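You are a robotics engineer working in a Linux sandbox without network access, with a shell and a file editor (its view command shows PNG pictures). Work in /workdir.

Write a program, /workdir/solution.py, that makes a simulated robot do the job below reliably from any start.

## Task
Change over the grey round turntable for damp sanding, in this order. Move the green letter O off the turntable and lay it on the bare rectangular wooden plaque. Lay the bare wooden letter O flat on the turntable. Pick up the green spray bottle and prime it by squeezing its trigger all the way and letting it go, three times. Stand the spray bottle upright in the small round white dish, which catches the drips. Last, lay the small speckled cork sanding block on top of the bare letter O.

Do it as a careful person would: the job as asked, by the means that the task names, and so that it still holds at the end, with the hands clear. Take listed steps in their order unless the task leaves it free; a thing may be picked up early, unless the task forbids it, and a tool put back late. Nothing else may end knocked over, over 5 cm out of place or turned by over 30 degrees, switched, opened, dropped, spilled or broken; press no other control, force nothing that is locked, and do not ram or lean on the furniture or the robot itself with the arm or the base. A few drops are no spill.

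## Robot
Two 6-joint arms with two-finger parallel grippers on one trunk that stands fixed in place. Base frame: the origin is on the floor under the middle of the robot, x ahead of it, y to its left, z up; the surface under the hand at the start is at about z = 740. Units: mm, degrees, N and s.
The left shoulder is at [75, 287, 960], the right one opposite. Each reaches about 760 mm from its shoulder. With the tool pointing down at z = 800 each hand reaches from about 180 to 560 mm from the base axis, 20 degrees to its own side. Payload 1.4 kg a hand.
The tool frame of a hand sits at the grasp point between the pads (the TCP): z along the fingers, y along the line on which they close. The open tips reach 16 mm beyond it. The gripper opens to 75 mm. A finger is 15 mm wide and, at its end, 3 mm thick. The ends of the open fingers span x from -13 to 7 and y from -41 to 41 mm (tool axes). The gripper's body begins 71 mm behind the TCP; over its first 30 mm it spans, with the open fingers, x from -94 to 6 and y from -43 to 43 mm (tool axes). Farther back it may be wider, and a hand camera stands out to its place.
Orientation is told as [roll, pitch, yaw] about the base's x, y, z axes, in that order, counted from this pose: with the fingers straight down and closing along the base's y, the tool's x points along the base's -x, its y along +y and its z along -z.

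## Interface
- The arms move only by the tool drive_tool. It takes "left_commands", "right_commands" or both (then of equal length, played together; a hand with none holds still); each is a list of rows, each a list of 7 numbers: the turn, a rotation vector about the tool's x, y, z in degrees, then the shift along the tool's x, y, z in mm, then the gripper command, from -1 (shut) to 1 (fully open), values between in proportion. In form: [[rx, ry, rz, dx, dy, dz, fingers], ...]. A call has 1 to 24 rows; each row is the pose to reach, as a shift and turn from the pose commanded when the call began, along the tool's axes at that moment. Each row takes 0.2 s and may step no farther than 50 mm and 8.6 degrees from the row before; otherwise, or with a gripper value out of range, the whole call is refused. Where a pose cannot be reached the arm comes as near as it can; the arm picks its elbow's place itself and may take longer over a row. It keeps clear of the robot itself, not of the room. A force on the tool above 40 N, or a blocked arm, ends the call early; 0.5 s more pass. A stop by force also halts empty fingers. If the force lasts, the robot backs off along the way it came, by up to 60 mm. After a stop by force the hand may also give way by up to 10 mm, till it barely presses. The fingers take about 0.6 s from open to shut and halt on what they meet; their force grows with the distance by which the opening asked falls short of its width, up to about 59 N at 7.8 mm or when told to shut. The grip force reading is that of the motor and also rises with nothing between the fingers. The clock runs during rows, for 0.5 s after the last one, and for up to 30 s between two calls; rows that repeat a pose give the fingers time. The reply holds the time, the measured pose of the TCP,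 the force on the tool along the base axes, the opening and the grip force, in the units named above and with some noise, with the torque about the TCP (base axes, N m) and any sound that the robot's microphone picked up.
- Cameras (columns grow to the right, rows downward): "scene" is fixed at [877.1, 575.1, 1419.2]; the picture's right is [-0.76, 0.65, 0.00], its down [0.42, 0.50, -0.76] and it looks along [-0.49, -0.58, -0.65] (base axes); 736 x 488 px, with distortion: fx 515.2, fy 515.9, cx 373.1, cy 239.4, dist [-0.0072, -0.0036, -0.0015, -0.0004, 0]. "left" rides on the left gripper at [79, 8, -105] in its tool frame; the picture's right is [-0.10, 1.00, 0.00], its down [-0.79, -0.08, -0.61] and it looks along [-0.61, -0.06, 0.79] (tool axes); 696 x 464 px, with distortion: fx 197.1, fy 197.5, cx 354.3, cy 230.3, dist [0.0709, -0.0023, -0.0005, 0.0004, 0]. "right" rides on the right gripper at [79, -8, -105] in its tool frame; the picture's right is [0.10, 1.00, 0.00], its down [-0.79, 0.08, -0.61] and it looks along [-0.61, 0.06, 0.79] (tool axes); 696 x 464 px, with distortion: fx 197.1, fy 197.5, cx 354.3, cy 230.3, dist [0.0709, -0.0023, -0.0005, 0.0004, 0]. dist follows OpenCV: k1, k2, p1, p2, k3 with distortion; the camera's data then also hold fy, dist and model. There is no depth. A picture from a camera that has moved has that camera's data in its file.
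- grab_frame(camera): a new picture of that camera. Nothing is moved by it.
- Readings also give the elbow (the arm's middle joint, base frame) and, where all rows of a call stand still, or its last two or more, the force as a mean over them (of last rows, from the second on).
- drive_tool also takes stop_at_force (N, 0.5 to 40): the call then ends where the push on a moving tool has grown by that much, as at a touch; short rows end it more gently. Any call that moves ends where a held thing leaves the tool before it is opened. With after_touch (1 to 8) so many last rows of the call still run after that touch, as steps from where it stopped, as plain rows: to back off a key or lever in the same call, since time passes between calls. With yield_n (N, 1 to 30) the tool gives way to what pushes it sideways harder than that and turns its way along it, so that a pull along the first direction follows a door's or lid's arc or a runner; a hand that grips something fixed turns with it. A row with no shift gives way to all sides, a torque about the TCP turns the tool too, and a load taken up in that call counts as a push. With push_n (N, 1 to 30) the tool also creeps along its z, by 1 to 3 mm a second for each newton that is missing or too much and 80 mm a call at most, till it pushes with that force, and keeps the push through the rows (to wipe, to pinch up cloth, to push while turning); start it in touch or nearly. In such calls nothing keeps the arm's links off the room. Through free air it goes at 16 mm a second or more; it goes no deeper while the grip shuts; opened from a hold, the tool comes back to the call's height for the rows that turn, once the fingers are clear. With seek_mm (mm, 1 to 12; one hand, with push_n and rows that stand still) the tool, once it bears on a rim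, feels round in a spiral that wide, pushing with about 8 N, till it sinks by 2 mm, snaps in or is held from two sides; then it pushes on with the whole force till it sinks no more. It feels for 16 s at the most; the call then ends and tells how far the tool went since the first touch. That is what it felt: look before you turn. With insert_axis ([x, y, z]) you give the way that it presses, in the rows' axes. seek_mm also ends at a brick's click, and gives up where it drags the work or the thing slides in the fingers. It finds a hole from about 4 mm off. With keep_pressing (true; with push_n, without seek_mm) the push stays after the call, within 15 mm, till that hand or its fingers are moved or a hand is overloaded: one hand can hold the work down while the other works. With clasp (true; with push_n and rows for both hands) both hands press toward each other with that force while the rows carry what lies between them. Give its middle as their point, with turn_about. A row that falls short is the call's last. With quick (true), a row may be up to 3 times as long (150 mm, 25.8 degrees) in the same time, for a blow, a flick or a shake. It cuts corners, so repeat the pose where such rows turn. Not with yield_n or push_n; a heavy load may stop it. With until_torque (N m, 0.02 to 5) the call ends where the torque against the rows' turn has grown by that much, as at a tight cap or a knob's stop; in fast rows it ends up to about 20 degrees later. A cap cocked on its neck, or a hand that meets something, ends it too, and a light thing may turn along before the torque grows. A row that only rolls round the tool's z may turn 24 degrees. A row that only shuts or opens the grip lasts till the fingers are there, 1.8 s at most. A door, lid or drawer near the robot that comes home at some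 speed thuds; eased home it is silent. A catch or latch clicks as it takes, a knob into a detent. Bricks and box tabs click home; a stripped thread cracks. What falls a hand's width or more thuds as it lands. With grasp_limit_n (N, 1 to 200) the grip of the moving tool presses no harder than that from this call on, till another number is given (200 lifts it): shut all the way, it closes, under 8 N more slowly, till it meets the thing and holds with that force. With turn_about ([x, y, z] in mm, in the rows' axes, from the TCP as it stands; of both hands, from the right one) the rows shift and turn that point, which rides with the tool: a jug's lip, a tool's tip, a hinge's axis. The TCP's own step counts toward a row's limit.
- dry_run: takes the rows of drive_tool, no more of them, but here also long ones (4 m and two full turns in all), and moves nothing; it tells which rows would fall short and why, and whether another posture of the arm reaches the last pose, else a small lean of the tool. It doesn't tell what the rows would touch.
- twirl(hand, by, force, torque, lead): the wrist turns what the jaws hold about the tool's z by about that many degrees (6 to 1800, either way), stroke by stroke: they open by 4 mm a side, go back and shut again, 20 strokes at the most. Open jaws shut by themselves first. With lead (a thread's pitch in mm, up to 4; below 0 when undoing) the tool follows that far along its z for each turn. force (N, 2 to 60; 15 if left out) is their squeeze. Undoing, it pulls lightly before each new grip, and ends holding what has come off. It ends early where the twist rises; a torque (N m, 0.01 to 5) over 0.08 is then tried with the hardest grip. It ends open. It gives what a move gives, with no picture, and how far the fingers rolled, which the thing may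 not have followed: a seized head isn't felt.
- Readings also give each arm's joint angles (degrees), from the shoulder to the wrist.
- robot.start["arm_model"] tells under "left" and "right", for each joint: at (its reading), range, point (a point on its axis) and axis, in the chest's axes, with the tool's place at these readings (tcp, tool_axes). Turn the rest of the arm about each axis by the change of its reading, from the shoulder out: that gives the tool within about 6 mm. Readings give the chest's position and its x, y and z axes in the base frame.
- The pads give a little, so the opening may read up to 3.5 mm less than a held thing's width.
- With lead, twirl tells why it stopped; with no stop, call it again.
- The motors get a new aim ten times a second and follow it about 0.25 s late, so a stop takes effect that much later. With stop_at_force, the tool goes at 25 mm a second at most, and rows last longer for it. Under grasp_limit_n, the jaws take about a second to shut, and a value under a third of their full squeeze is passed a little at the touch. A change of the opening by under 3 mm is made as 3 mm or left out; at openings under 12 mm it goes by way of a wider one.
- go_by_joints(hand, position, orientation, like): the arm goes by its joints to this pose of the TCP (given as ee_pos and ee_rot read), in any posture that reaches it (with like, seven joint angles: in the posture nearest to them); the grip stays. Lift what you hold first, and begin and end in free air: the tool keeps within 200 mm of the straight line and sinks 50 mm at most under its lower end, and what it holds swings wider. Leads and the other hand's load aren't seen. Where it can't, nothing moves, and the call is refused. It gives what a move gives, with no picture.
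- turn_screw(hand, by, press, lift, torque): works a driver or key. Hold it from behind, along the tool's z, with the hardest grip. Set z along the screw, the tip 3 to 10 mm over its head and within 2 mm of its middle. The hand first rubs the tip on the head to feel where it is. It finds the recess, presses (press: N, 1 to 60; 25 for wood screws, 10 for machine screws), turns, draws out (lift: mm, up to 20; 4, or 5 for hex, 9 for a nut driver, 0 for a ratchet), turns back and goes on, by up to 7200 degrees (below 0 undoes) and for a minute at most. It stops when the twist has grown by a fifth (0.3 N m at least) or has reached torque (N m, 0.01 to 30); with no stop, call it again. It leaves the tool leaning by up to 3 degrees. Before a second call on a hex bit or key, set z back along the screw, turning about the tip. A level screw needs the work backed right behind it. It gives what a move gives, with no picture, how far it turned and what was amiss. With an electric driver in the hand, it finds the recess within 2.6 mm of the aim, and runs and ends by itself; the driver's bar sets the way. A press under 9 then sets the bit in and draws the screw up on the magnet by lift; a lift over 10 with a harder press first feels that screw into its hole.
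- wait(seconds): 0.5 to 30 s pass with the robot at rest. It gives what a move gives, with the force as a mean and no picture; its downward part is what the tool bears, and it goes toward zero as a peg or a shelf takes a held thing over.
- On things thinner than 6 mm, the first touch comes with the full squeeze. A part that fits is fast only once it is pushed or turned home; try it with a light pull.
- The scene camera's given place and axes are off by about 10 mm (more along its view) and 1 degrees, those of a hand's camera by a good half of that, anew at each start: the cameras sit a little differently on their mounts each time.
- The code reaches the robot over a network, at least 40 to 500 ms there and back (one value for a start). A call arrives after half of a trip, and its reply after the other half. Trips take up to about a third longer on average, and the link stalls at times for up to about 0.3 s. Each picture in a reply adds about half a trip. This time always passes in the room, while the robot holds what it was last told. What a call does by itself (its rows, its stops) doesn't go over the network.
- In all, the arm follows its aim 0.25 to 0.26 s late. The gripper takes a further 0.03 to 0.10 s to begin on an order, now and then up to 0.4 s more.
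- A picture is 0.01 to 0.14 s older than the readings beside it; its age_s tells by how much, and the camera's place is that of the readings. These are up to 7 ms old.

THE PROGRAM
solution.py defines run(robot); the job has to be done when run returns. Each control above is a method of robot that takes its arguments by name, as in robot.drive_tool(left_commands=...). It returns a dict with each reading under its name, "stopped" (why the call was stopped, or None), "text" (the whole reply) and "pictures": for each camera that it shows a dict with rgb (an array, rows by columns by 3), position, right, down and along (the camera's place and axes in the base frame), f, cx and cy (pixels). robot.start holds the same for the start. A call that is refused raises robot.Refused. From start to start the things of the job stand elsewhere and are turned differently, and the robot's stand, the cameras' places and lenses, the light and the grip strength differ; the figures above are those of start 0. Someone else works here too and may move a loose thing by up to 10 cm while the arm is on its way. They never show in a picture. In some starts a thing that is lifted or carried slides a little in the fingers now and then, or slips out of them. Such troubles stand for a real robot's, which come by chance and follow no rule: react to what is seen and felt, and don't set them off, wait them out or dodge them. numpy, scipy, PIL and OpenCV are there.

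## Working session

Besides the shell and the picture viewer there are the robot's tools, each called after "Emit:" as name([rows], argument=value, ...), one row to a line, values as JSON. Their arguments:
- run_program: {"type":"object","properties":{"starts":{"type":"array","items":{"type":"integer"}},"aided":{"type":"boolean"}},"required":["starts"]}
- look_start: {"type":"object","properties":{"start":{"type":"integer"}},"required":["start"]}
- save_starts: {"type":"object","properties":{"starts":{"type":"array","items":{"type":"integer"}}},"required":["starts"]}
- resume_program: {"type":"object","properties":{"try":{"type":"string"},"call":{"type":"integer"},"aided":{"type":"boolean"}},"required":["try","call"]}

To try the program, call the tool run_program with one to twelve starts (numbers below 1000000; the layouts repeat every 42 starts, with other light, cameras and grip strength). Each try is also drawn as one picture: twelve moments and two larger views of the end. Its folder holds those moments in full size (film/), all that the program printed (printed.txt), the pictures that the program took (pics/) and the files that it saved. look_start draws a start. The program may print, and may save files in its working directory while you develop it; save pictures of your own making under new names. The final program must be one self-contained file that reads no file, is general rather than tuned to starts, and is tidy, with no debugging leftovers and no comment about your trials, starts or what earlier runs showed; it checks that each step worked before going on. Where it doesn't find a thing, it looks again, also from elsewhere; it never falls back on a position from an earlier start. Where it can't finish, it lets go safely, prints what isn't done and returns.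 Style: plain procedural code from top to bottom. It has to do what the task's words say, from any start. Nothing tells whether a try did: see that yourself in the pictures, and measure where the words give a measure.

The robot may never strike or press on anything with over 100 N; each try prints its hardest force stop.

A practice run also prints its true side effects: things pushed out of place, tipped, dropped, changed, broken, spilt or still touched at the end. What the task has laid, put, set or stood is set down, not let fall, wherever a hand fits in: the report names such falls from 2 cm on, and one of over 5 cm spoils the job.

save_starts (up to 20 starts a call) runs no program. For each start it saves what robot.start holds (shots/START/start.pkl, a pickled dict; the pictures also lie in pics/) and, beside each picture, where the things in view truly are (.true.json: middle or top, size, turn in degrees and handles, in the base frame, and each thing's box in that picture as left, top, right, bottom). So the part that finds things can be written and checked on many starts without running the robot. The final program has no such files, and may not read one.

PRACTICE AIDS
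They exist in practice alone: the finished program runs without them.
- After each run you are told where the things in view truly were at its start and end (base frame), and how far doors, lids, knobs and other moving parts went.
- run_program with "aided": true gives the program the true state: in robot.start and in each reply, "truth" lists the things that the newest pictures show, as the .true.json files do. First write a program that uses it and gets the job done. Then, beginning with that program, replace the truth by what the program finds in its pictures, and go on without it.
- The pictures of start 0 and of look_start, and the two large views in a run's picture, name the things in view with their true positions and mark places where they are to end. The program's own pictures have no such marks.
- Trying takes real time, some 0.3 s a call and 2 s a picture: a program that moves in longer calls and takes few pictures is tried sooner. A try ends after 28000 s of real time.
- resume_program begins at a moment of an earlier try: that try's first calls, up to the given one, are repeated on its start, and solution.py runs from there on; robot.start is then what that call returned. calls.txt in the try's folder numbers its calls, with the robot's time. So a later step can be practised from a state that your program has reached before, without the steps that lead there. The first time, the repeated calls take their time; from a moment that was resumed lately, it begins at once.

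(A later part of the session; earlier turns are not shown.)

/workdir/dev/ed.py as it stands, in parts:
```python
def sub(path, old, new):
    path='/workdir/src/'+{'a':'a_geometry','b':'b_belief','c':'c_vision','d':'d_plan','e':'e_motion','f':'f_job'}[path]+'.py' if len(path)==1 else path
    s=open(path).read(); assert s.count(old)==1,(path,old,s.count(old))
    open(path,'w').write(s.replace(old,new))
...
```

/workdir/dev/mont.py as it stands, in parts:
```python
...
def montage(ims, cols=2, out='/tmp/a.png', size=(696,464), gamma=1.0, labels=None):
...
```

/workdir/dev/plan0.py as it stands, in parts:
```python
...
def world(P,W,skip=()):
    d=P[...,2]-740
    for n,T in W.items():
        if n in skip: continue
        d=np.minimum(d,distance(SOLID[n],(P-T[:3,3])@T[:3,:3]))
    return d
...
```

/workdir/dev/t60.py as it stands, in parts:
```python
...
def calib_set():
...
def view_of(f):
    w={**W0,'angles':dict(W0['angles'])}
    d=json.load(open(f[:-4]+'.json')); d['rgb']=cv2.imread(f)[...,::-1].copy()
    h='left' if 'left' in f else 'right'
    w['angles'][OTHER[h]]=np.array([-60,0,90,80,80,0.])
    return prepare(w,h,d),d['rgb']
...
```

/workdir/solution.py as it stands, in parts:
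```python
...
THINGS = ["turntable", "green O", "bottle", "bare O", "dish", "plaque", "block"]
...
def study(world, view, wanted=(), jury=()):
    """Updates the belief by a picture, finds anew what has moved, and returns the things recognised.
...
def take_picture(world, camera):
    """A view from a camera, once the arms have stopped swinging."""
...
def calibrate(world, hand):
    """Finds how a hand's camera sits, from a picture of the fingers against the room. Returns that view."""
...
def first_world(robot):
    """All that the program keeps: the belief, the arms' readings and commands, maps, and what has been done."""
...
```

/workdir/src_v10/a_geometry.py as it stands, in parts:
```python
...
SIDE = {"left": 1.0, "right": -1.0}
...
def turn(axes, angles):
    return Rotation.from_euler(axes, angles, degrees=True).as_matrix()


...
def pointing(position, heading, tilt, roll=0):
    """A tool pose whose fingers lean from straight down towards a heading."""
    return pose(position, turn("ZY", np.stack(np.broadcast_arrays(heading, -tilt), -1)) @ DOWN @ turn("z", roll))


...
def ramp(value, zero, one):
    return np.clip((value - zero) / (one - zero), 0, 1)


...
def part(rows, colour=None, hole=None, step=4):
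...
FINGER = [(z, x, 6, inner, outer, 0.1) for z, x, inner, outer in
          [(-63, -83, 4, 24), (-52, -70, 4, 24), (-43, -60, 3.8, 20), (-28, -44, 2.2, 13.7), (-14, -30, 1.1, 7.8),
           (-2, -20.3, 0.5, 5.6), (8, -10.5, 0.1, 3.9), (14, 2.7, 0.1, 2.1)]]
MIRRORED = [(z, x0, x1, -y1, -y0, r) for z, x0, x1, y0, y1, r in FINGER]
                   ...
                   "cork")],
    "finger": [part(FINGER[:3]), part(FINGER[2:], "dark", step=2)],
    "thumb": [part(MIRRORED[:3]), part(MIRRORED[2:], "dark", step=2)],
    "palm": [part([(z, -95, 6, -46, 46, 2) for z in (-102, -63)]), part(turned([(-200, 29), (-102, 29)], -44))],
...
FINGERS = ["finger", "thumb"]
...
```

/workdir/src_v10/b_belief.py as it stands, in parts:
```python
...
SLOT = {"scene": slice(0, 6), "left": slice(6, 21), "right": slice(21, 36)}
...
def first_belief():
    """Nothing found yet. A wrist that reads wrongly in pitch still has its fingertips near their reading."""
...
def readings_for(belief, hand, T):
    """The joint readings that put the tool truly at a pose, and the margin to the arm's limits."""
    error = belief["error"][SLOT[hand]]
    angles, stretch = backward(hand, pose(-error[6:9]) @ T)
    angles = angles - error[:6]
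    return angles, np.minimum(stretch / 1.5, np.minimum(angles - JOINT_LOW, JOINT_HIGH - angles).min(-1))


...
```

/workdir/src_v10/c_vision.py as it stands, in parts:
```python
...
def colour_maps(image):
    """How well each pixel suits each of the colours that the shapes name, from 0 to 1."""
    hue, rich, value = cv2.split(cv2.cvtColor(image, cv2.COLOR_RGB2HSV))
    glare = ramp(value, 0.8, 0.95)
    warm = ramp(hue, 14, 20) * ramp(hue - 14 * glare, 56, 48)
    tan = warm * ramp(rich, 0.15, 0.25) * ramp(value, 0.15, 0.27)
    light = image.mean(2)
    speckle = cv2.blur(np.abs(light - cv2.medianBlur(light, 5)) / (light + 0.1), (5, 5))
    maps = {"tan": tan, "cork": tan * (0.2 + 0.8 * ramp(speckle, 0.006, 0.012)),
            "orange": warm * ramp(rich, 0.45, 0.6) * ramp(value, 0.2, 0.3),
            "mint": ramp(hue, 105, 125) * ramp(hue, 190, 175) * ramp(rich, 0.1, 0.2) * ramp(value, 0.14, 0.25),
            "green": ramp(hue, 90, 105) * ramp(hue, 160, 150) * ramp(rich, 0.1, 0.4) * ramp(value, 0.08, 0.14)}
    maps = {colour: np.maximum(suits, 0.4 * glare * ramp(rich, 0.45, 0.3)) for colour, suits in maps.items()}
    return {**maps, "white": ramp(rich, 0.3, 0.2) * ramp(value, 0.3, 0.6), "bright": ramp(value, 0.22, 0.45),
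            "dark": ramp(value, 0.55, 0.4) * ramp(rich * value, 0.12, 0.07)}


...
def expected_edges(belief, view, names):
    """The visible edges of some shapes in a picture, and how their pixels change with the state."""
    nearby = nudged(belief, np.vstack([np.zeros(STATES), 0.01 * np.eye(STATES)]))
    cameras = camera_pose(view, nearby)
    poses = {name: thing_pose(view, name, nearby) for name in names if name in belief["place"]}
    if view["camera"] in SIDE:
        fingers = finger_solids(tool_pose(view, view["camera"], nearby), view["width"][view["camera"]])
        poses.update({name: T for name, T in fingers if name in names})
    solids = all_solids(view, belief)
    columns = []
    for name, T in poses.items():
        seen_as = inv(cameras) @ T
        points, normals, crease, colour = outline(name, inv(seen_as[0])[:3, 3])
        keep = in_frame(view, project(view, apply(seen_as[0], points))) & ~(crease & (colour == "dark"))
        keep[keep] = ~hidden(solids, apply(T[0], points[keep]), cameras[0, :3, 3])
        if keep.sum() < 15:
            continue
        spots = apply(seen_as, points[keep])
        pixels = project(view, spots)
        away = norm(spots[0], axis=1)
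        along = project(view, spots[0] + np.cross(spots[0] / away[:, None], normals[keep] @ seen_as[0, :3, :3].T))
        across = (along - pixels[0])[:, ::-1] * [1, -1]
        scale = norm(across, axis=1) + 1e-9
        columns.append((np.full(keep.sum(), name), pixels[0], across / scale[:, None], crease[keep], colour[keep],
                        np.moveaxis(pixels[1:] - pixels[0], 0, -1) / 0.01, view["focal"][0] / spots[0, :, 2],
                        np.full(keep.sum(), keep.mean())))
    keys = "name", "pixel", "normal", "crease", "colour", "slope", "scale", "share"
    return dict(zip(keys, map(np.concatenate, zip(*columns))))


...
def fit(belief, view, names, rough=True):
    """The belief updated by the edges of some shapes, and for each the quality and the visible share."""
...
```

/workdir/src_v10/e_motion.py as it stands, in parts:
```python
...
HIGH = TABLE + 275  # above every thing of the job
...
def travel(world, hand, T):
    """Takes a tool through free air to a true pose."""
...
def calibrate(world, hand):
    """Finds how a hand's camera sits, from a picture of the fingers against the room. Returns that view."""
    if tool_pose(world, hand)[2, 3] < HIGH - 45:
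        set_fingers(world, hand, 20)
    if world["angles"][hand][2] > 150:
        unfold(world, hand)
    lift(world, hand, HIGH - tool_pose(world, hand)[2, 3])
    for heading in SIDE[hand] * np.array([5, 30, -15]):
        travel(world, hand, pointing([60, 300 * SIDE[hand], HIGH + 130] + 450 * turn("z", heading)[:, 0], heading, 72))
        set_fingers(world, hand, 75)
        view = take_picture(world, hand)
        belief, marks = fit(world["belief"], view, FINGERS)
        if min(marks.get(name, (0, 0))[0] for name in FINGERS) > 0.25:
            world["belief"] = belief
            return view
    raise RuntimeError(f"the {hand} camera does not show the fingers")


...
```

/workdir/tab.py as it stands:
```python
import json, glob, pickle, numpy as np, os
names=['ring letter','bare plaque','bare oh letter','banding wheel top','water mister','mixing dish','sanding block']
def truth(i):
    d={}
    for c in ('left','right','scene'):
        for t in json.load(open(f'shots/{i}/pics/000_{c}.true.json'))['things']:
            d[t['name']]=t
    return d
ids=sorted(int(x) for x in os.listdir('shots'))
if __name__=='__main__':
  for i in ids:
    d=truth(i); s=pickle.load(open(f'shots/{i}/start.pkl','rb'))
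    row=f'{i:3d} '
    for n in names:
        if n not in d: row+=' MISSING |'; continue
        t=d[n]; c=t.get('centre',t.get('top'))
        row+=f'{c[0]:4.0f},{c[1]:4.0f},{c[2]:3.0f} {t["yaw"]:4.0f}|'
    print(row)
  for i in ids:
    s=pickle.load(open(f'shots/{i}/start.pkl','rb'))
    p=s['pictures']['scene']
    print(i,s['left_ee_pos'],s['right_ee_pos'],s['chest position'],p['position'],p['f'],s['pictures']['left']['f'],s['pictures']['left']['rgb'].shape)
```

```bash
cd /workdir; cat src/f_*.py
```

```text
# ---------------------------------------------------------------- taking and laying

STROKES = 3
PULLED = 38, 54  # the opening across the collar and a trigger that is pulled all the way


def home_in(world, hand, target, way, tolerance, names, cameras):
    """Brings a tool in line with target(), which each picture makes surer, and a short way before it."""
    for count in range(6):
        glide(world, hand, pose(way) @ target())
        for camera in cameras * (count % 2 == 0):
            look(world, camera, names)
        T, now = target(), tool_pose(world, hand)
        miss = norm(np.cross(T[:3, 3] - now[:3, 3], unit(way)))
        if miss < tolerance * (1 + 0.2 * count) and apart(T, now)[1] < 2 + 0.4 * count:
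            return
        if miss > 35:
            break
    raise RuntimeError(f"the {hand} hand did not come in line with the {names[-1]}")


def pick(world, hand, name, grasp):
    """Grips a thing and lifts it. The hand comes from above, or along its fingers to see more of a tall thing."""
    park(world, OTHER[hand])
    planned, opening = thing_pose(world, name), OPENINGS[taken_as(world, name)]
    way = -1.3 * (planned @ grasp)[:3, 2]
    if name != "bottle" or posture_cost(world, hand, planned @ grasp, 75, obstacles(world, name), HOVER * way) > 12:
        way = UP
    travel(world, hand, pose(HOVER * way) @ planned @ grasp)
    set_fingers(world, hand, opening)
    if name not in look(world, hand, [name]):
        look(world, "scene", [name])
    if lost(world, name) or np.max(apart(planned, thing_pose(world, name))) > 16:
        raise RuntimeError(f"the {name} is not where it was")
    world["failed grasps"][name].append(grasp)
    home_in(world, hand, lambda: thing_pose(world, name) @ grasp, 35 * way, 3, [name], [hand])
    world["touched"].add(name)
    if feel(world, hand, thing_pose(world, name) @ grasp) > 7:
        raise RuntimeError(f"the fingers did not get down round the {name}")
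    set_fingers(world, hand, 0)
    if not -7 < world["width"][hand] - WIDTHS[name] < 12:
        set_fingers(world, hand, opening)
        raise RuntimeError(f"the fingers missed the {name}")
    world["taken at"][hand], world["attempts"] = tool_pose(world, hand), 0
    hold = inv(squared(inv(thing_pose(world, name)) @ tool_pose(world, hand)))
    world["belief"] = with_thing(world["belief"], name, hold, GRIPPED, hand)
    lift(world, hand, 2 * HOVER if by_the_neck(world, hand) else HOVER - 10)
    world["failed grasps"][name].pop()
    look(world, "scene" if name == "bottle" else hand, [name])


def best_end(world, hand, name, ends, inertia):
    """Of some poses for a held thing, the one that suits the way it is held, or None.

    Where reach is short it may come down a little aslant, and pivots level between the pads.
    """
    grasp, now = inv(world["belief"]["place"][name]), thing_pose(world, name)
    change = norm(ends[0][:, :2, 3] - now[:2, 3], axis=1) + 2 * apart(ends[0], now)[1]
    slants = np.array([0, -3, 3] if name == "bottle" else [0, -4, 4, -8, 8])
    poses = ends[0] @ twist(np.outer(slants, [0, 0, 0, *grasp[:3, 1]]))[:, None]
    cost = np.concatenate([laying_cost(world, hand, name, grasp[None], (slanted, ends[1])) for slanted in poses])
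    cost = cost + inertia * change + np.abs(slants)[:, None]
    return poses.reshape(-1, 4, 4)[cost.argmin()] if np.isfinite(cost.min(initial=np.inf)) else None


def set_down(world, hand, name, ends, target=None):
    """Lays a held thing in one of the poses that ends() gives. Returns False if none is in reach.

    On a free spot, a flat thing that has slid round in the fingers may touch down early with one end.
    """
    world["attempts"] += 1
    slack = {"dish": 4, None: 7 if name == "bottle" else 12 * world["attempts"]}.get(target, 7)
    names = [name, target] if target else [name]
    cameras = ["scene", OTHER[hand]] if target == "dish" else ["scene" if name == "bottle" else hand]

    def base():
        return thing_pose(world, target) if target else np.eye(4)

    for count in range(4):
        end = best_end(world, hand, name, ends(), 0.03 if count else 0.002)
        if end is None:
            return False
        if count and np.max(apart(raised(end, HOVER), thing_pose(world, name))) < 22:
            break
        park(world, OTHER[hand])
        travel(world, hand, raised(end, HOVER) @ inv(world["belief"]["place"][name]))
        look(world, cameras[0], names)
        locate(world, *names[1:])
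    if target == "dish":
        watch_bottle(world, OTHER[hand])
    end = inv(base()) @ end

    def tool_goal():
        return base() @ end @ inv(world["belief"]["place"][name])

    for height, tolerance in {"dish": [(33, 2.5), (11, 1.5)], "plaque": [(45, 2.5)]}.get(target, [(33, 4)]):
        home_in(world, hand, tool_goal, height * UP, tolerance, names, cameras)
    if feel(world, hand, raised(tool_goal(), 3)) < (6 if target == "dish" else 14):
        glide(world, hand, raised(tool_goal(), -13), 3, easing=True)
    if target == "dish":
        look(world, OTHER[hand], names)
    floor = (base() @ end)[2, 3]
    if apply(thing_pose(world, name), LOADS[name])[:, 2].min() > floor + slack:
        raise RuntimeError(f"the {name} met something before it was down")
    if thing_pose(world, name)[2, 3] < floor - 9:
        world["off table"] = np.maximum(world["off table"], 60 - norm(FIELD[..., :2] - (base() @ end)[:2, 3], axis=-1))
        raise RuntimeError(f"the {name} found no rest")
    let_go(world, hand, level(thing_pose(world, name), floor))
    return True


def let_go(world, hand, T=None):
    """Takes the strain out of the arm, so that it does not spring, then opens the fingers and draws them away."""
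    name, under_head = held(world, hand), by_the_neck(world, hand)
    count_as_put_down(world, name, T)
    drive(world, hand, [forward(hand, world["angles"][hand])[0]] * 2)
    set_fingers(world, hand, min(75, world["width"][hand] + (40 if name == "bottle" and not under_head else 20)))
    tool = tool_pose(world, hand)
    glide(world, hand, tool @ pose(-HOVER * UP) if under_head else raised(tool, HOVER))
    look(world, hand, [name])


def put_back(world, hand):
    """Sets a held thing down where it was taken, the way it is held, and distrusts that grasp."""
    name = held(world, hand)
    world["failed grasps"][name].append(inv(world["belief"]["place"][name]))
    travel(world, hand, raised(world["taken at"][hand], HOVER))
    feel(world, hand, world["taken at"][hand])
    glide(world, hand, raised(tool_pose(world, hand), -8), 3, easing=True)
    let_go(world, hand)


def put_aside(world, hand, name, spot=None):
    """Sets a held thing on a free spot: the one given, else the nearest, else the one it came from."""
    def ends():
        poses, cost = free_spots(world, name)
        return poses, cost + np.max(apart(poses, thing_pose(world, name) if spot is None else spot), 0) / 10

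    if not set_down(world, hand, name, ends):
        put_back(world, hand)


def put_down_all(world, but=None):
    for hand in SIDE:
        if held(world, hand) not in (None, but):
            put_aside(world, hand, held(world, hand))


def take(world, name, onward_cost):
    """Picks a thing up in a way that suits its next use, after shifting it if need be. Returns the hand."""
    for _ in range(3):
        _, hand, grasp, spot = plan(world, name, onward_cost)
        if hand is None:
            break
        pick(world, hand, name, grasp)
        if spot is None:
            return hand
        put_aside(world, hand, name, spot)
        locate(world, name)
    raise RuntimeError(f"no grasp of the {name} will do")


def stand_bottle(world, find_spots):
    """Stands the bottle on the best of some spots."""
    locate(world, "bottle")
    spots = find_spots(world, "bottle")
    hand = take(world, "bottle", cheapest_laying(world, "bottle", spots))
    put_aside(world, hand, "bottle", best_end(world, hand, "bottle", spots, 0.002))
    locate(world, "bottle")


def right_bottle(world):
    """Stands the bottle up again if it has fallen over, which a hand's camera has to bear out."""
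    if "bottle" not in world["touched"] or any(world["belief"]["holder"].values()):
        return
    locate(world, "bottle")
    if taken_as(world, "bottle") == "neck":
        middle = thing_pose(world, "bottle") @ pose(120 * UP)
        study(world, go_and_see(world, SIDE, nearness([middle], 70))[0], ["bottle"])
    if taken_as(world, "bottle") == "neck":
        stand_bottle(world, free_spots)


def push_on(world, name, target):
    """Pushes an O that had to be laid well short of its target's middle farther on."""
    gain, hand, first, last, pushed = best_push(world, name, target)
    if gain < 10:
        return
    park(world, OTHER[hand])
    set_fingers(world, hand, 0)
    travel(world, hand, raised(thing_pose(world, name) @ first, HOVER))
    home_in(world, hand, lambda: thing_pose(world, name) @ first, 35 * UP, 3, [name], [hand])
    T = thing_pose(world, name)
    if feel(world, hand, T @ first) < 7 and feel(world, hand, T @ last) < 12:
        count_as_put_down(world, name, T @ pushed)
    glide(world, hand, T @ first)
    glide(world, hand, raised(T @ first, HOVER))
    set_fingers(world, hand, 75)
    look(world, hand, [name])
    locate(world, target, name)


def rests_on(world, name, target):
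    """Whether a thing has been laid on its target, not let fall there, and lies well.

    The lean allowed grows a little with many tries, and so that a thing once passed is left alone.
    """
    if world["belief"]["holder"][name] or not world["layings"][name]:
        return False
    lean, T = lean_of(thing_pose(world, name)), inv(thing_pose(world, target)) @ thing_pose(world, name)
    room = {"plaque": (70, 45), "turntable": (55, 55), "dish": (12, 12), "bare O": (28, 35)}[target]
    upright = lean < max(5, 2 + 1.5 * world["layings"][name]) + 2.5 * (name in world["passed"])
    return upright and abs(T[2, 3] - TOPS[target]) < 7 and (np.abs(T[:2, 3]) < room).all()


def bring(world, name, target):
    """Lays a thing on its target, unless it lies well there already, and sees that it stays.

    A hold with which that has failed twice is given up for a new one.
    """
    put_down_all(world, but=name if world["attempts"] < 2 else None)
    hand = world["belief"]["holder"][name]
    if not hand:
        locate(world, target, name)
        if rests_on(world, name, target):
            return
        if not (world["strokes"] or world["bottle aside"]) and bottle_in_the_way(world, name, target):
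            stand_bottle(world, spots_out_of_the_way)
            world["bottle aside"] = True
        hand = take(world, name, cheapest_laying(world, name, goals(world, name, target)))
    if not set_down(world, hand, name, lambda: goals(world, name, target, fine=True), target):
        put_aside(world, hand, name)
        raise RuntimeError(f"the {name} has to be held in another way")
    world["layings"][name] += 1
    locate(world, target, name)
    if target == "plaque" and rests_on(world, name, target):
        push_on(world, name, target)
    if not rests_on(world, name, target):
        world["aim off"][name] += 25 * thing_pose(world, name)[:3, 2] * [1, 1, 0]  # it leans away from what it rides on
        raise RuntimeError(f"the {name} does not rest well on the {target}")
    world["passed"].add(name)


# ---------------------------------------------------------------- priming

def squeeze_trigger(world, hand):
    """Pulls the trigger and lets it go. Tells whether it went all the way and came back."""
    widths = []
    for opening in (0, 75):
        world["opening"][hand] = opening
        drive(world, hand, [world["aim"][hand]] * 6)
        widths.append(world["width"][hand])
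    return PULLED[0] < widths[0] < PULLED[1] and widths[1] > 70


def prime(world):
    """One hand holds the bottle up by its head while the other works the trigger."""
    holder = world["belief"]["holder"]["bottle"]
    if not holder:
        locate(world, "dish", "bottle")
        standing = cheapest_laying(world, "bottle", goals(world, "bottle", "dish"))
        holder = take(world, "bottle", lambda arm, grasps: (priming_options(world, arm, grasps)[0]
                                                            + np.minimum(standing(arm, grasps), REGRASP + 2)))
    hand, grasp = OTHER[holder], inv(world["belief"]["place"]["bottle"])
    cost, place, squeeze = (column[0] for column in priming_options(world, holder, grasp[None]))
    if not np.isfinite(cost):
        put_aside(world, holder, "bottle")
        raise RuntimeError("the bottle has to be held in another way")
    park(world, hand)
    travel(world, holder, place @ grasp)
    look(world, "scene", ["bottle"])

    def tool_goal():
        return thing_pose(world, "bottle") @ squeeze

    set_fingers(world, hand, 75)
    travel(world, hand, tool_goal() @ pose([0, 0, -RUN_IN]))
    look(world, hand, ["bottle"])
    try:
        home_in(world, hand, tool_goal, -42 * tool_goal()[:3, 2], 2.5, ["bottle"], [hand])
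        while world["strokes"] < STROKES:
            if feel(world, hand, tool_goal()) > 7:
                raise RuntimeError("the fingers did not get round the trigger")
            if not squeeze_trigger(world, hand):
                raise RuntimeError("the trigger was not pulled all the way")
            world["strokes"] += 1
    finally:
        set_fingers(world, hand, 75)
        glide(world, hand, tool_pose(world, hand) @ pose([0, 0, -RUN_IN]))
    look(world, hand, ["bottle"])


# ---------------------------------------------------------------- the job

def get_clear(world):
    """After trouble: fingers let go of what they grip by mistake, and a hand that is low among the things comes up."""
    for hand in SIDE:
        if not held(world, hand) and world["width"][hand] > world["opening"][hand] + 5:
            set_fingers(world, hand, min(75, world["width"][hand] + 24))
        gap = path_cost(world, hand, forward(hand, world["angles"][hand][None])[0])[1]
        if tool_pose(world, hand)[2, 3] < HIGH and gap < 15:
            lift(world, hand, 45)


def persist(world, tries, step, *arguments):
    """Tries a step until it works, and tells whether it did."""
    for count in range(tries):
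        try:
            if count:
                get_clear(world)
                right_bottle(world)
            step(world, *arguments)
            return True
        except (RuntimeError, ValueError, world["robot"].Refused) as trouble:
            print("Trouble:", trouble)
    return False


def rest(world):
    """Sets down whatever is held, where it came from if nothing else works, and takes both hands clear."""
    persist(world, 2, put_down_all)
    for hand in SIDE:
        if held(world, hand):
            put_back(world, hand)
        park(world, hand)


def check_all(world):
    """With the hands out of the way, sees that everything is still in its place, and puts it back if not."""
    rest(world)
    for name, target in PLACES.items():
        bring(world, name, target)


def first_world(robot):
    """All that the program keeps: the belief, the arms' readings and commands, maps, and what has been done."""
    aims = {hand: read_pose(robot.start, hand) for hand in SIDE}
    pictures = robot.start["pictures"]
    world = {"robot": robot, "belief": first_belief(), "angles": {}, "width": {}, "aim": aims,
             "opening": dict.fromkeys(SIDE, 75), "parked": set(), "touched": set(), "dropped": set(),
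             "passed": set(), "taken at": {}, "attempts": 0, "strokes": 0, "bottle aside": False,
             "aim off": {name: np.zeros(3) for name in THINGS},
             "mount": {hand: inv(aims[hand]) @ picture_pose(pictures[hand]) for hand in SIDE},
             "layings": dict.fromkeys(THINGS, 0), "credit": dict.fromkeys(THINGS, 0),
             "witnesses": {name: set() for name in THINGS},
             "failed grasps": {name: [] for name in THINGS}, "dice": np.random.default_rng(0),
             **dict.fromkeys(("clutter gap", "outside", "off table"), np.zeros(FIELD.shape[:2]))}
    note(world, robot.start)
    world["views"] = [prepare(world, camera, pictures[camera]) for camera in ("scene", *SIDE)]
    world["last angles"] = dict(world["angles"])
    return world


PLACES = {"green O": "plaque", "bare O": "turntable", "bottle": "dish", "block": "bare O"}
STEPS = [("find the things", survey),
         ("lay the green O on the plaque", bring, "green O", "plaque"),
         ("lay the bare O on the turntable", bring, "bare O", "turntable"),
         ("prime the bottle", prime),
         ("stand the bottle in the dish", bring, "bottle", "dish"),
         ("lay the block on the bare O", bring, "block", "bare O"),
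         ("check that all of it holds", check_all)]


def run(robot):
    world = first_world(robot)
    todo = list(STEPS)
    while todo and persist(world, 7, *todo[0][1:]):
        todo.pop(0)
    persist(world, 3, rest)
    print("Not done: " + "; ".join(step[0] for step in todo) if todo else "The turntable is changed over.")
```

```bash
cd /workdir; ls runs | tail -8; ls runs/061* | head -30; cat dev/t60.py; cat dev/mk.sh; cat dev/ed.py
```

```text
061_start4048
061_start4049
061_start4050
061_start4051
061_start4052
061_start4053
061_start4054
061_start4055
runs/061_start4044:
calls.txt
film
film.png
pics
printed.txt
solution.py

runs/061_start4045:
calls.txt
film
film.png
pics
printed.txt
solution.py

runs/061_start4046:
calls.txt
film
film.png
pics
printed.txt
solution.py

runs/061_start4047:
calls.txt
film
film.png
pics
printed.txt
import sys; sys.path.insert(0,'dev')
from load import *
import json
def calib_set():
    seen={}; 
    for run in sorted(glob.glob('runs/0[2-6]*_start*')):
        if int(run[5:8])<25: continue
        st=run.split('start')[1]
        if st in seen: continue
        fs=[]
        for f in sorted(glob.glob(run+'/pics/0[0-4]*_[lr]*.json')):
            if 'true' in f or '/000_' in f: continue
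            d=json.load(open(f))
            if d['along'][2]>0.2: fs.append(f[:-5]+'.png')
        if fs: seen[st]=fs
    return seen
S=pickle.load(open('shots/4053/start.pkl','rb')); W0=mkworld(S)
def view_of(f):
    w={**W0,'angles':dict(W0['angles'])}
    d=json.load(open(f[:-4]+'.json')); d['rgb']=cv2.imread(f)[...,::-1].copy()
    h='left' if 'left' in f else 'right'
    w['angles'][OTHER[h]]=np.array([-60,0,90,80,80,0.])
    return prepare(w,h,d),d['rgb']
if __name__=='__main__':
    out=[]
    for st,fs in calib_set().items():
        for f in fs:
            v,rgb=view_of(f); b,m=fit(W0['belief'],v,FINGERS)
            q=[m.get(n,(0,0))[0] for n in FINGERS]
            e=expected_edges(b,v,FINGERS); val=v['image'].max(2)
            i=sample(val,(e['pixel']-2.5*e['normal'])[None])[0]; o=sample(val,(e['pixel']+3*e['normal'])[None])[0]
            out.append((f,v['camera'],q,b['error'][SLOT[v['camera']]][9:],np.percentile(i,[25,50,75]),np.percentile(o,[10,50])))
    pickle.dump(out,open('dev/w/calib0.pkl','wb'))
    Q=np.array([min(o[2]) for o in out]); print(len(out),np.percentile(Q*100,[0,1,2,5,10,25,50,75]))
    print('inside',np.percentile([o[4]*100 for o in out],[0,5,50,95,100],axis=0)); print('outside',np.percentile([o[5]*100 for o in out],[0,5,50,95,100],axis=0))
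    for o in out:
        if min(o[2])<0.26: print(o[0],np.array(o[2])*100,o[3],o[4]*100,o[5]*100)
#!/bin/sh
cd /workdir; if [ "$1" = final ]; then cat src/[a-f]_*.py > solution.py; else cat src/[a-f]_*.py dev/wrap.py > solution.py; fi; python -c "import solution" && wc -l solution.py
def sub(path, old, new):
    path='/workdir/src/'+{'a':'a_geometry','b':'b_belief','c':'c_vision','d':'d_plan','e':'e_motion','f':'f_job'}[path]+'.py' if len(path)==1 else path
    s=open(path).read(); assert s.count(old)==1,(path,old,s.count(old))
    open(path,'w').write(s.replace(old,new))
def between(path, first, last, new):
    """replace from the start of `first` up to (not including) `last`"""
    path='/workdir/src/'+{'a':'a_geometry','b':'b_belief','c':'c_vision','d':'d_plan','e':'e_motion','f':'f_job'}[path]+'.py' if len(path)==1 else path
    s=open(path).read(); assert s.count(first)==1,(first,s.count(first)); i=s.index(first); j=s.index(last,i+1) if last else len(s)
    open(path,'w').write(s[:i]+new+s[j:])
```

```bash
cd /workdir; cat runs/061_start4053/printed.txt; ls runs/061_start4053/pics | head -24; cat dev/mont.py; cat dev/load.py
```

```text
Trouble: the right camera does not show the fingers
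The turntable is changed over.
000_left.json
000_left.png
000_right.json
000_right.png
000_scene.json
000_scene.png
007_left.json
007_left.png
014_right.json
014_right.png
019_right.json
019_right.png
024_right.json
024_right.png
030_left.json
030_left.png
036_right.json
036_right.png
041_right.json
041_right.png
046_left.json
046_left.png
053_right.json
053_right.png
import cv2, numpy as np
def montage(ims, cols=2, out='/tmp/a.png', size=(696,464), gamma=1.0, labels=None):
    ims=[cv2.resize(np.ascontiguousarray(i),size,interpolation=cv2.INTER_CUBIC if i.shape[1]<size[0] else cv2.INTER_AREA) for i in ims]
    if gamma!=1: ims=[(255*(i/255.)**gamma).astype('uint8') for i in ims]
    if labels:
        for i,l in zip(ims,labels): cv2.putText(i,str(l),(5,18),0,0.55,(255,255,0),2)
    while len(ims)%cols: ims.append(ims[0]*0)
    m=np.vstack([np.hstack(ims[k:k+cols]) for k in range(0,len(ims),cols)])
    cv2.imwrite(out,m[...,::-1])
import sys,pickle,time,glob,os; sys.path.insert(0,'dev'); sys.path.insert(0,'.')
exec(compile(''.join(open(f).read() for f in sorted(glob.glob('/workdir/src/[a-f]_*.py'))),'all','exec'))
from tab import truth, ids
from mont import montage
np.set_printoptions(precision=1,suppress=True,linewidth=200)
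NAMES={'green O':'ring letter','bare O':'bare oh letter','plaque':'bare plaque','block':'sanding block','dish':'mixing dish','turntable':'banding wheel top','bottle':'water mister'}
def true_poses(things):
    d={t['name']:t for t in things}; out={}
    for k,n in NAMES.items():
        if n not in d: continue
        t=d[n]; c=t.get('centre',t.get('top'))
        out[k]=pose([c[0],c[1],t['foot_top_z'][0] if 'foot_top_z' in t else 740],turn('z',t['yaw']))
    if 'bottle' in out: out['bottle']=out['bottle']@pose([8.7,0,0])
    return out
def rpose(r,hand): return pose(r[hand+'_ee_pos'],turn('xyz',r[hand+'_ee_rot'])@DOWN)
def mkworld(s):
    import types
    return first_world(types.SimpleNamespace(start=s))
def perr(name,T,U):
    d=T[:3,3]-U[:3,3]; a=untwist(inv(U)@T)[5]; p={'bottle':360}.get(name,180)
    return norm(d), 0 if name in('dish','turntable') else (a+p/2)%p-p/2
def draw(w,b,v,rgb,names,zoom=2):
    im=cv2.resize(rgb,None,fx=zoom,fy=zoom,interpolation=cv2.INTER_CUBIC)
    e=expected_edges(b,v,names)
    if e:
      for p,c in zip(e['pixel'],e['crease']): cv2.circle(im,tuple(int(x) for x in np.round(((p+.5)*zoom-.5)*16)),14,(0,0,255) if c else (255,0,0),-1,cv2.LINE_AA,4)
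    return im
```

```bash
cd /workdir; python - <<'E'
import sys; sys.path.insert(0,'dev')
from mont import *
fs=['007_left','014_right','019_right','024_right','036_right','041_right']
montage([cv2.imread(f'runs/061_start4053/pics/{f}.png')[...,::-1] for f in fs],cols=2,labels=fs,out='/tmp/a.png')
E
```

```text
(no output)
```

View /tmp/a.png

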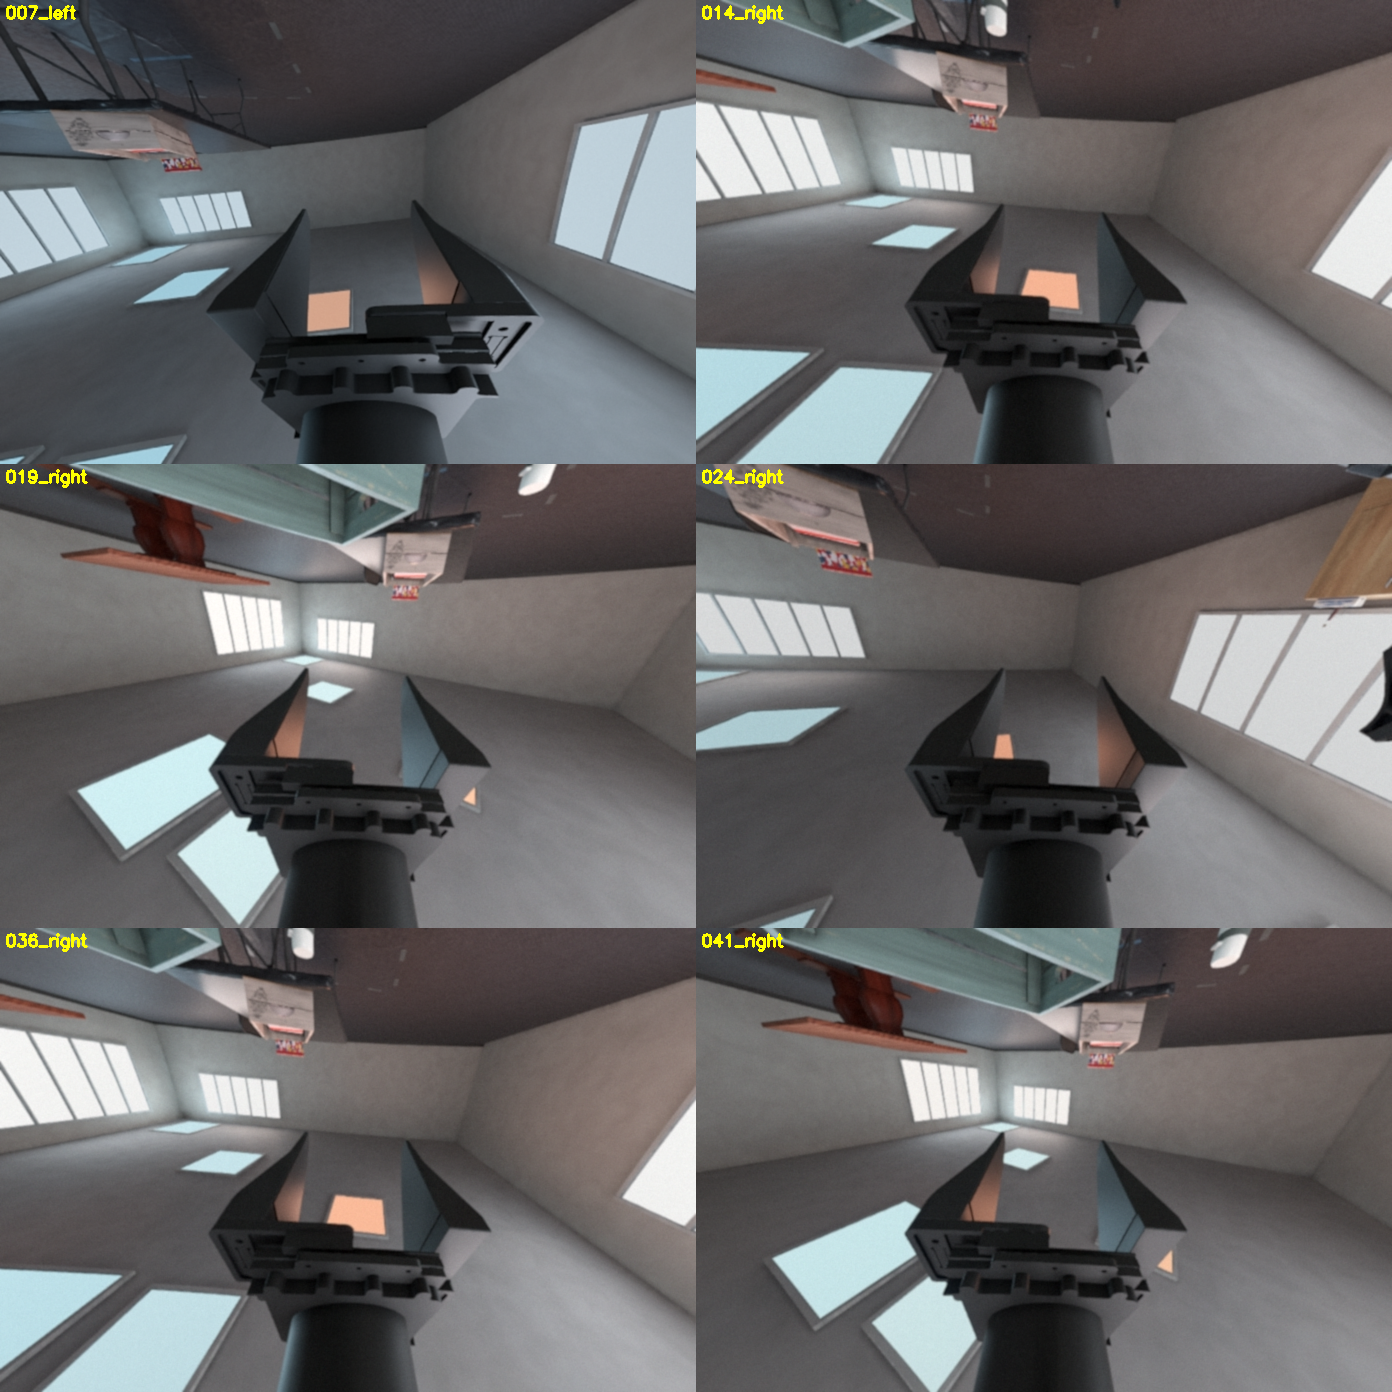

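```bash
cd /workdir; cat > dev/t62.py <<'E'
import sys; sys.path.insert(0,'dev')
from t60 import *
part_=int(sys.argv[1])
def variants(v):
    val=v['image'].max(2); dark=v['colours']['dark']
    return {'A':v,'B':{**v,'colours':{**v['colours'],'dark':np.uint8(dark*(0.3+0.7*ramp(val,0.32,0.18)))}}}
res=[]
for st,fs in list(calib_set().items())[part_::4][-25:]:
    run=os.path.dirname(fs[0]); b=W0['belief']; done=set()
    for f in fs:
        v=variants(view_of(f)[0])['B']
        if v['camera'] in done: continue
        b2,m=fit(b,v,FINGERS)
        if min(m.get(n,(0,0))[0] for n in FINGERS)>0.25: b=b2; done.add(v['camera'])
    if len(done)<2: print('fail',st); continue
    later=[f[:-5]+'.png' for f in sorted(glob.glob(run+'/0*_[lr]*.json')) if 'true' not in f and '/000_' not in f and f[:-5]+'.png' not in fs][:3]
    for f in later:
        vs=variants(view_of(f)[0]); h=vs['A']['camera']; r={'f':f}
        for k,v in vs.items():
            b2,m=fit(b,v,FINGERS)
            r[k]=([m.get(n,(0,0))[0] for n in FINGERS],(b2['error']-b['error'])[SLOT[h]][9:])
        res.append(r)
pickle.dump(res,open(f'dev/w/calib2_{part_}.pkl','wb'))
E
nproc; for k in 0 1 2 3; do OMP_NUM_THREADS=1 python dev/t62.py $k & done; wait
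python - <<'E'
import pickle,numpy as np
np.set_printoptions(precision=2,suppress=True)
R=sum((pickle.load(open(f'/workdir/dev/w/calib2_{k}.pkl','rb')) for k in range(4)),[])
print(len(R))
for k in 'AB':
    q=np.array([r[k][0] for r in R]); e=np.array([r[k][1] for r in R])
    print(k,np.percentile(q,[1,5,25,50,75]),(q<0.18).mean(),'rms',np.sqrt((e**2).mean(0)),'max',np.abs(e).max(0))
E
```

```text
2
300
A [0.15 0.21 0.32 0.49 0.65] 0.018333333333333333 rms [0.12 0.25 0.74 0.06 0.06 0.08] max [0.35 0.67 2.02 0.25 0.21 0.23]
B [0.16 0.21 0.34 0.49 0.62] 0.023333333333333334 rms [0.13 0.22 0.59 0.06 0.06 0.07] max [0.43 0.58 1.5  0.18 0.22 0.24]
```

```bash
cd /workdir; python - <<'E'
import sys; sys.path.insert(0,'dev')
from ed import *
sub('a','''part(FINGER[2:], "dark", step=2)''','''part(FINGER[2:], "black", step=2)''')
sub('a','''part(MIRRORED[2:], "dark", step=2)''','''part(MIRRORED[2:], "black", step=2)''')
sub('c','''~(crease & (colour == "dark"))''','''~(crease & (colour == "black"))''')
sub('c','''    return {**maps, "white": ramp(rich, 0.3, 0.2) * ramp(value, 0.3, 0.6), "bright": ramp(value, 0.22, 0.45),
            "dark": ramp(value, 0.55, 0.4) * ramp(rich * value, 0.12, 0.07)}
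''','''    dark = ramp(value, 0.55, 0.4) * ramp(rich * value, 0.12, 0.07)
    return {**maps, "white": ramp(rich, 0.3, 0.2) * ramp(value, 0.3, 0.6), "bright": ramp(value, 0.22, 0.45),
            "dark": dark, "black": dark * (0.3 + 0.7 * ramp(value, 0.32, 0.18))}
''')
sub('e','''    for heading in SIDE[hand] * np.array([5, 30, -15]):
        travel(world, hand, pointing([60, 300 * SIDE[hand], HIGH + 130] + 450 * turn("z", heading)[:, 0], heading, 72))
''','''    for swing, tilt in [(5, 72), *world["dice"].uniform([-15, 52], [35, 75], (3, 2))]:
        heading = SIDE[hand] * swing
        place = [60, 300 * SIDE[hand], HIGH + 130] + 450 * turn("z", heading)[:, 0]
        travel(world, hand, pointing(place, heading, tilt))
''')
E
grep -n '"dark"\|"black"' src/*.py
python - <<'E'
import sys; sys.path.insert(0,'/workdir/dev')
import os; os.chdir('/workdir')
from load import *
b=first_belief()
for hand in SIDE:
  for swing in (-15,35):
    for tilt in (52,62,75):
        heading=SIDE[hand]*swing
        T=pointing([60,300*SIDE[hand],HIGH+130]+450*turn('z',heading)[:,0],heading,tilt)
        print(hand,swing,tilt,readings_for(b,hand,T))
E
```

```text
src/a_geometry.py:207:    "finger": [part(FINGER[:3]), part(FINGER[2:], "black", step=2)],
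src/a_geometry.py:208:    "thumb": [part(MIRRORED[:3]), part(MIRRORED[2:], "black", step=2)],
src/c_vision.py:20:            "dark": dark, "black": dark * (0.3 + 0.7 * ramp(value, 0.32, 0.18))}
src/c_vision.py:107:        keep = in_frame(view, project(view, apply(seen_as[0], points))) & ~(crease & (colour == "black"))
src/c_vision.py:397:    free = in_frame(view, pixels) & (suiting(view, "dark", pixels) > 0.5)
left -15 52 (array([15. ,  8.5, 70.3, 49.2, 90. , -0. ]), np.float64(38.77972656045538))
left -15 62 (array([15. , -0.7, 87.7, 31. , 90. , -0. ]), np.float64(57.01391691301298))
left -15 75 (array([ 15. ,  -9. , 106.2,   7.8,  90. ,  -0. ]), np.float64(68.82877259720944))
left 35 52 (array([-35. ,   8.5,  70.3,  49.2,  90. ,   0. ]), np.float64(38.779726560455394))
left 35 62 (array([-35. ,  -0.7,  87.7,  31. ,  90. ,   0. ]), np.float64(57.013916913012935))
left 35 75 (array([-35. ,  -9. , 106.2,   7.8,  90. ,   0. ]), np.float64(68.82877259720945))
right -15 52 (array([15. ,  8.5, 70.3, 49.2, 90. , -0. ]), np.float64(38.77972656045538))
right -15 62 (array([15. , -0.7, 87.7, 31. , 90. , -0. ]), np.float64(57.01391691301298))
right -15 75 (array([ 15. ,  -9. , 106.2,   7.8,  90. ,  -0. ]), np.float64(68.82877259720944))
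right 35 52 (array([-35. ,   8.5,  70.3,  49.2,  90. ,   0. ]), np.float64(38.779726560455394))
right 35 62 (array([-35. ,  -0.7,  87.7,  31. ,  90. ,   0. ]), np.float64(57.013916913012935))
right 35 75 (array([-35. ,  -9. , 106.2,   7.8,  90. ,   0. ]), np.float64(68.82877259720945))
```

```bash
cd /workdir; cat src/[a-f]_*.py > solution.py; cat >> solution.py <<'E'


def run(robot):
    world = first_world(robot)
    study(world, world["views"][0], THINGS, world["views"])
    first = world["belief"]
    for hand in SIDE:
        calibrate(world, hand)
        for swing, tilt in [(-15, 52), (35, 52), (10, 62), (35, 75), (-15, 75), (5, 72)]:
            heading = SIDE[hand] * swing
            place = [60, 300 * SIDE[hand], HIGH + 130] + 450 * turn("z", heading)[:, 0]
            travel(world, hand, pointing(place, heading, tilt))
            belief, marks = fit(first, take_picture(world, hand), FINGERS)
            print(hand, swing, tilt, np.round([marks.get(n, (0, 0))[0] for n in FINGERS], 2), np.round(belief["error"][SLOT[hand]][9:], 1))
E
```

```text
(no output)
```

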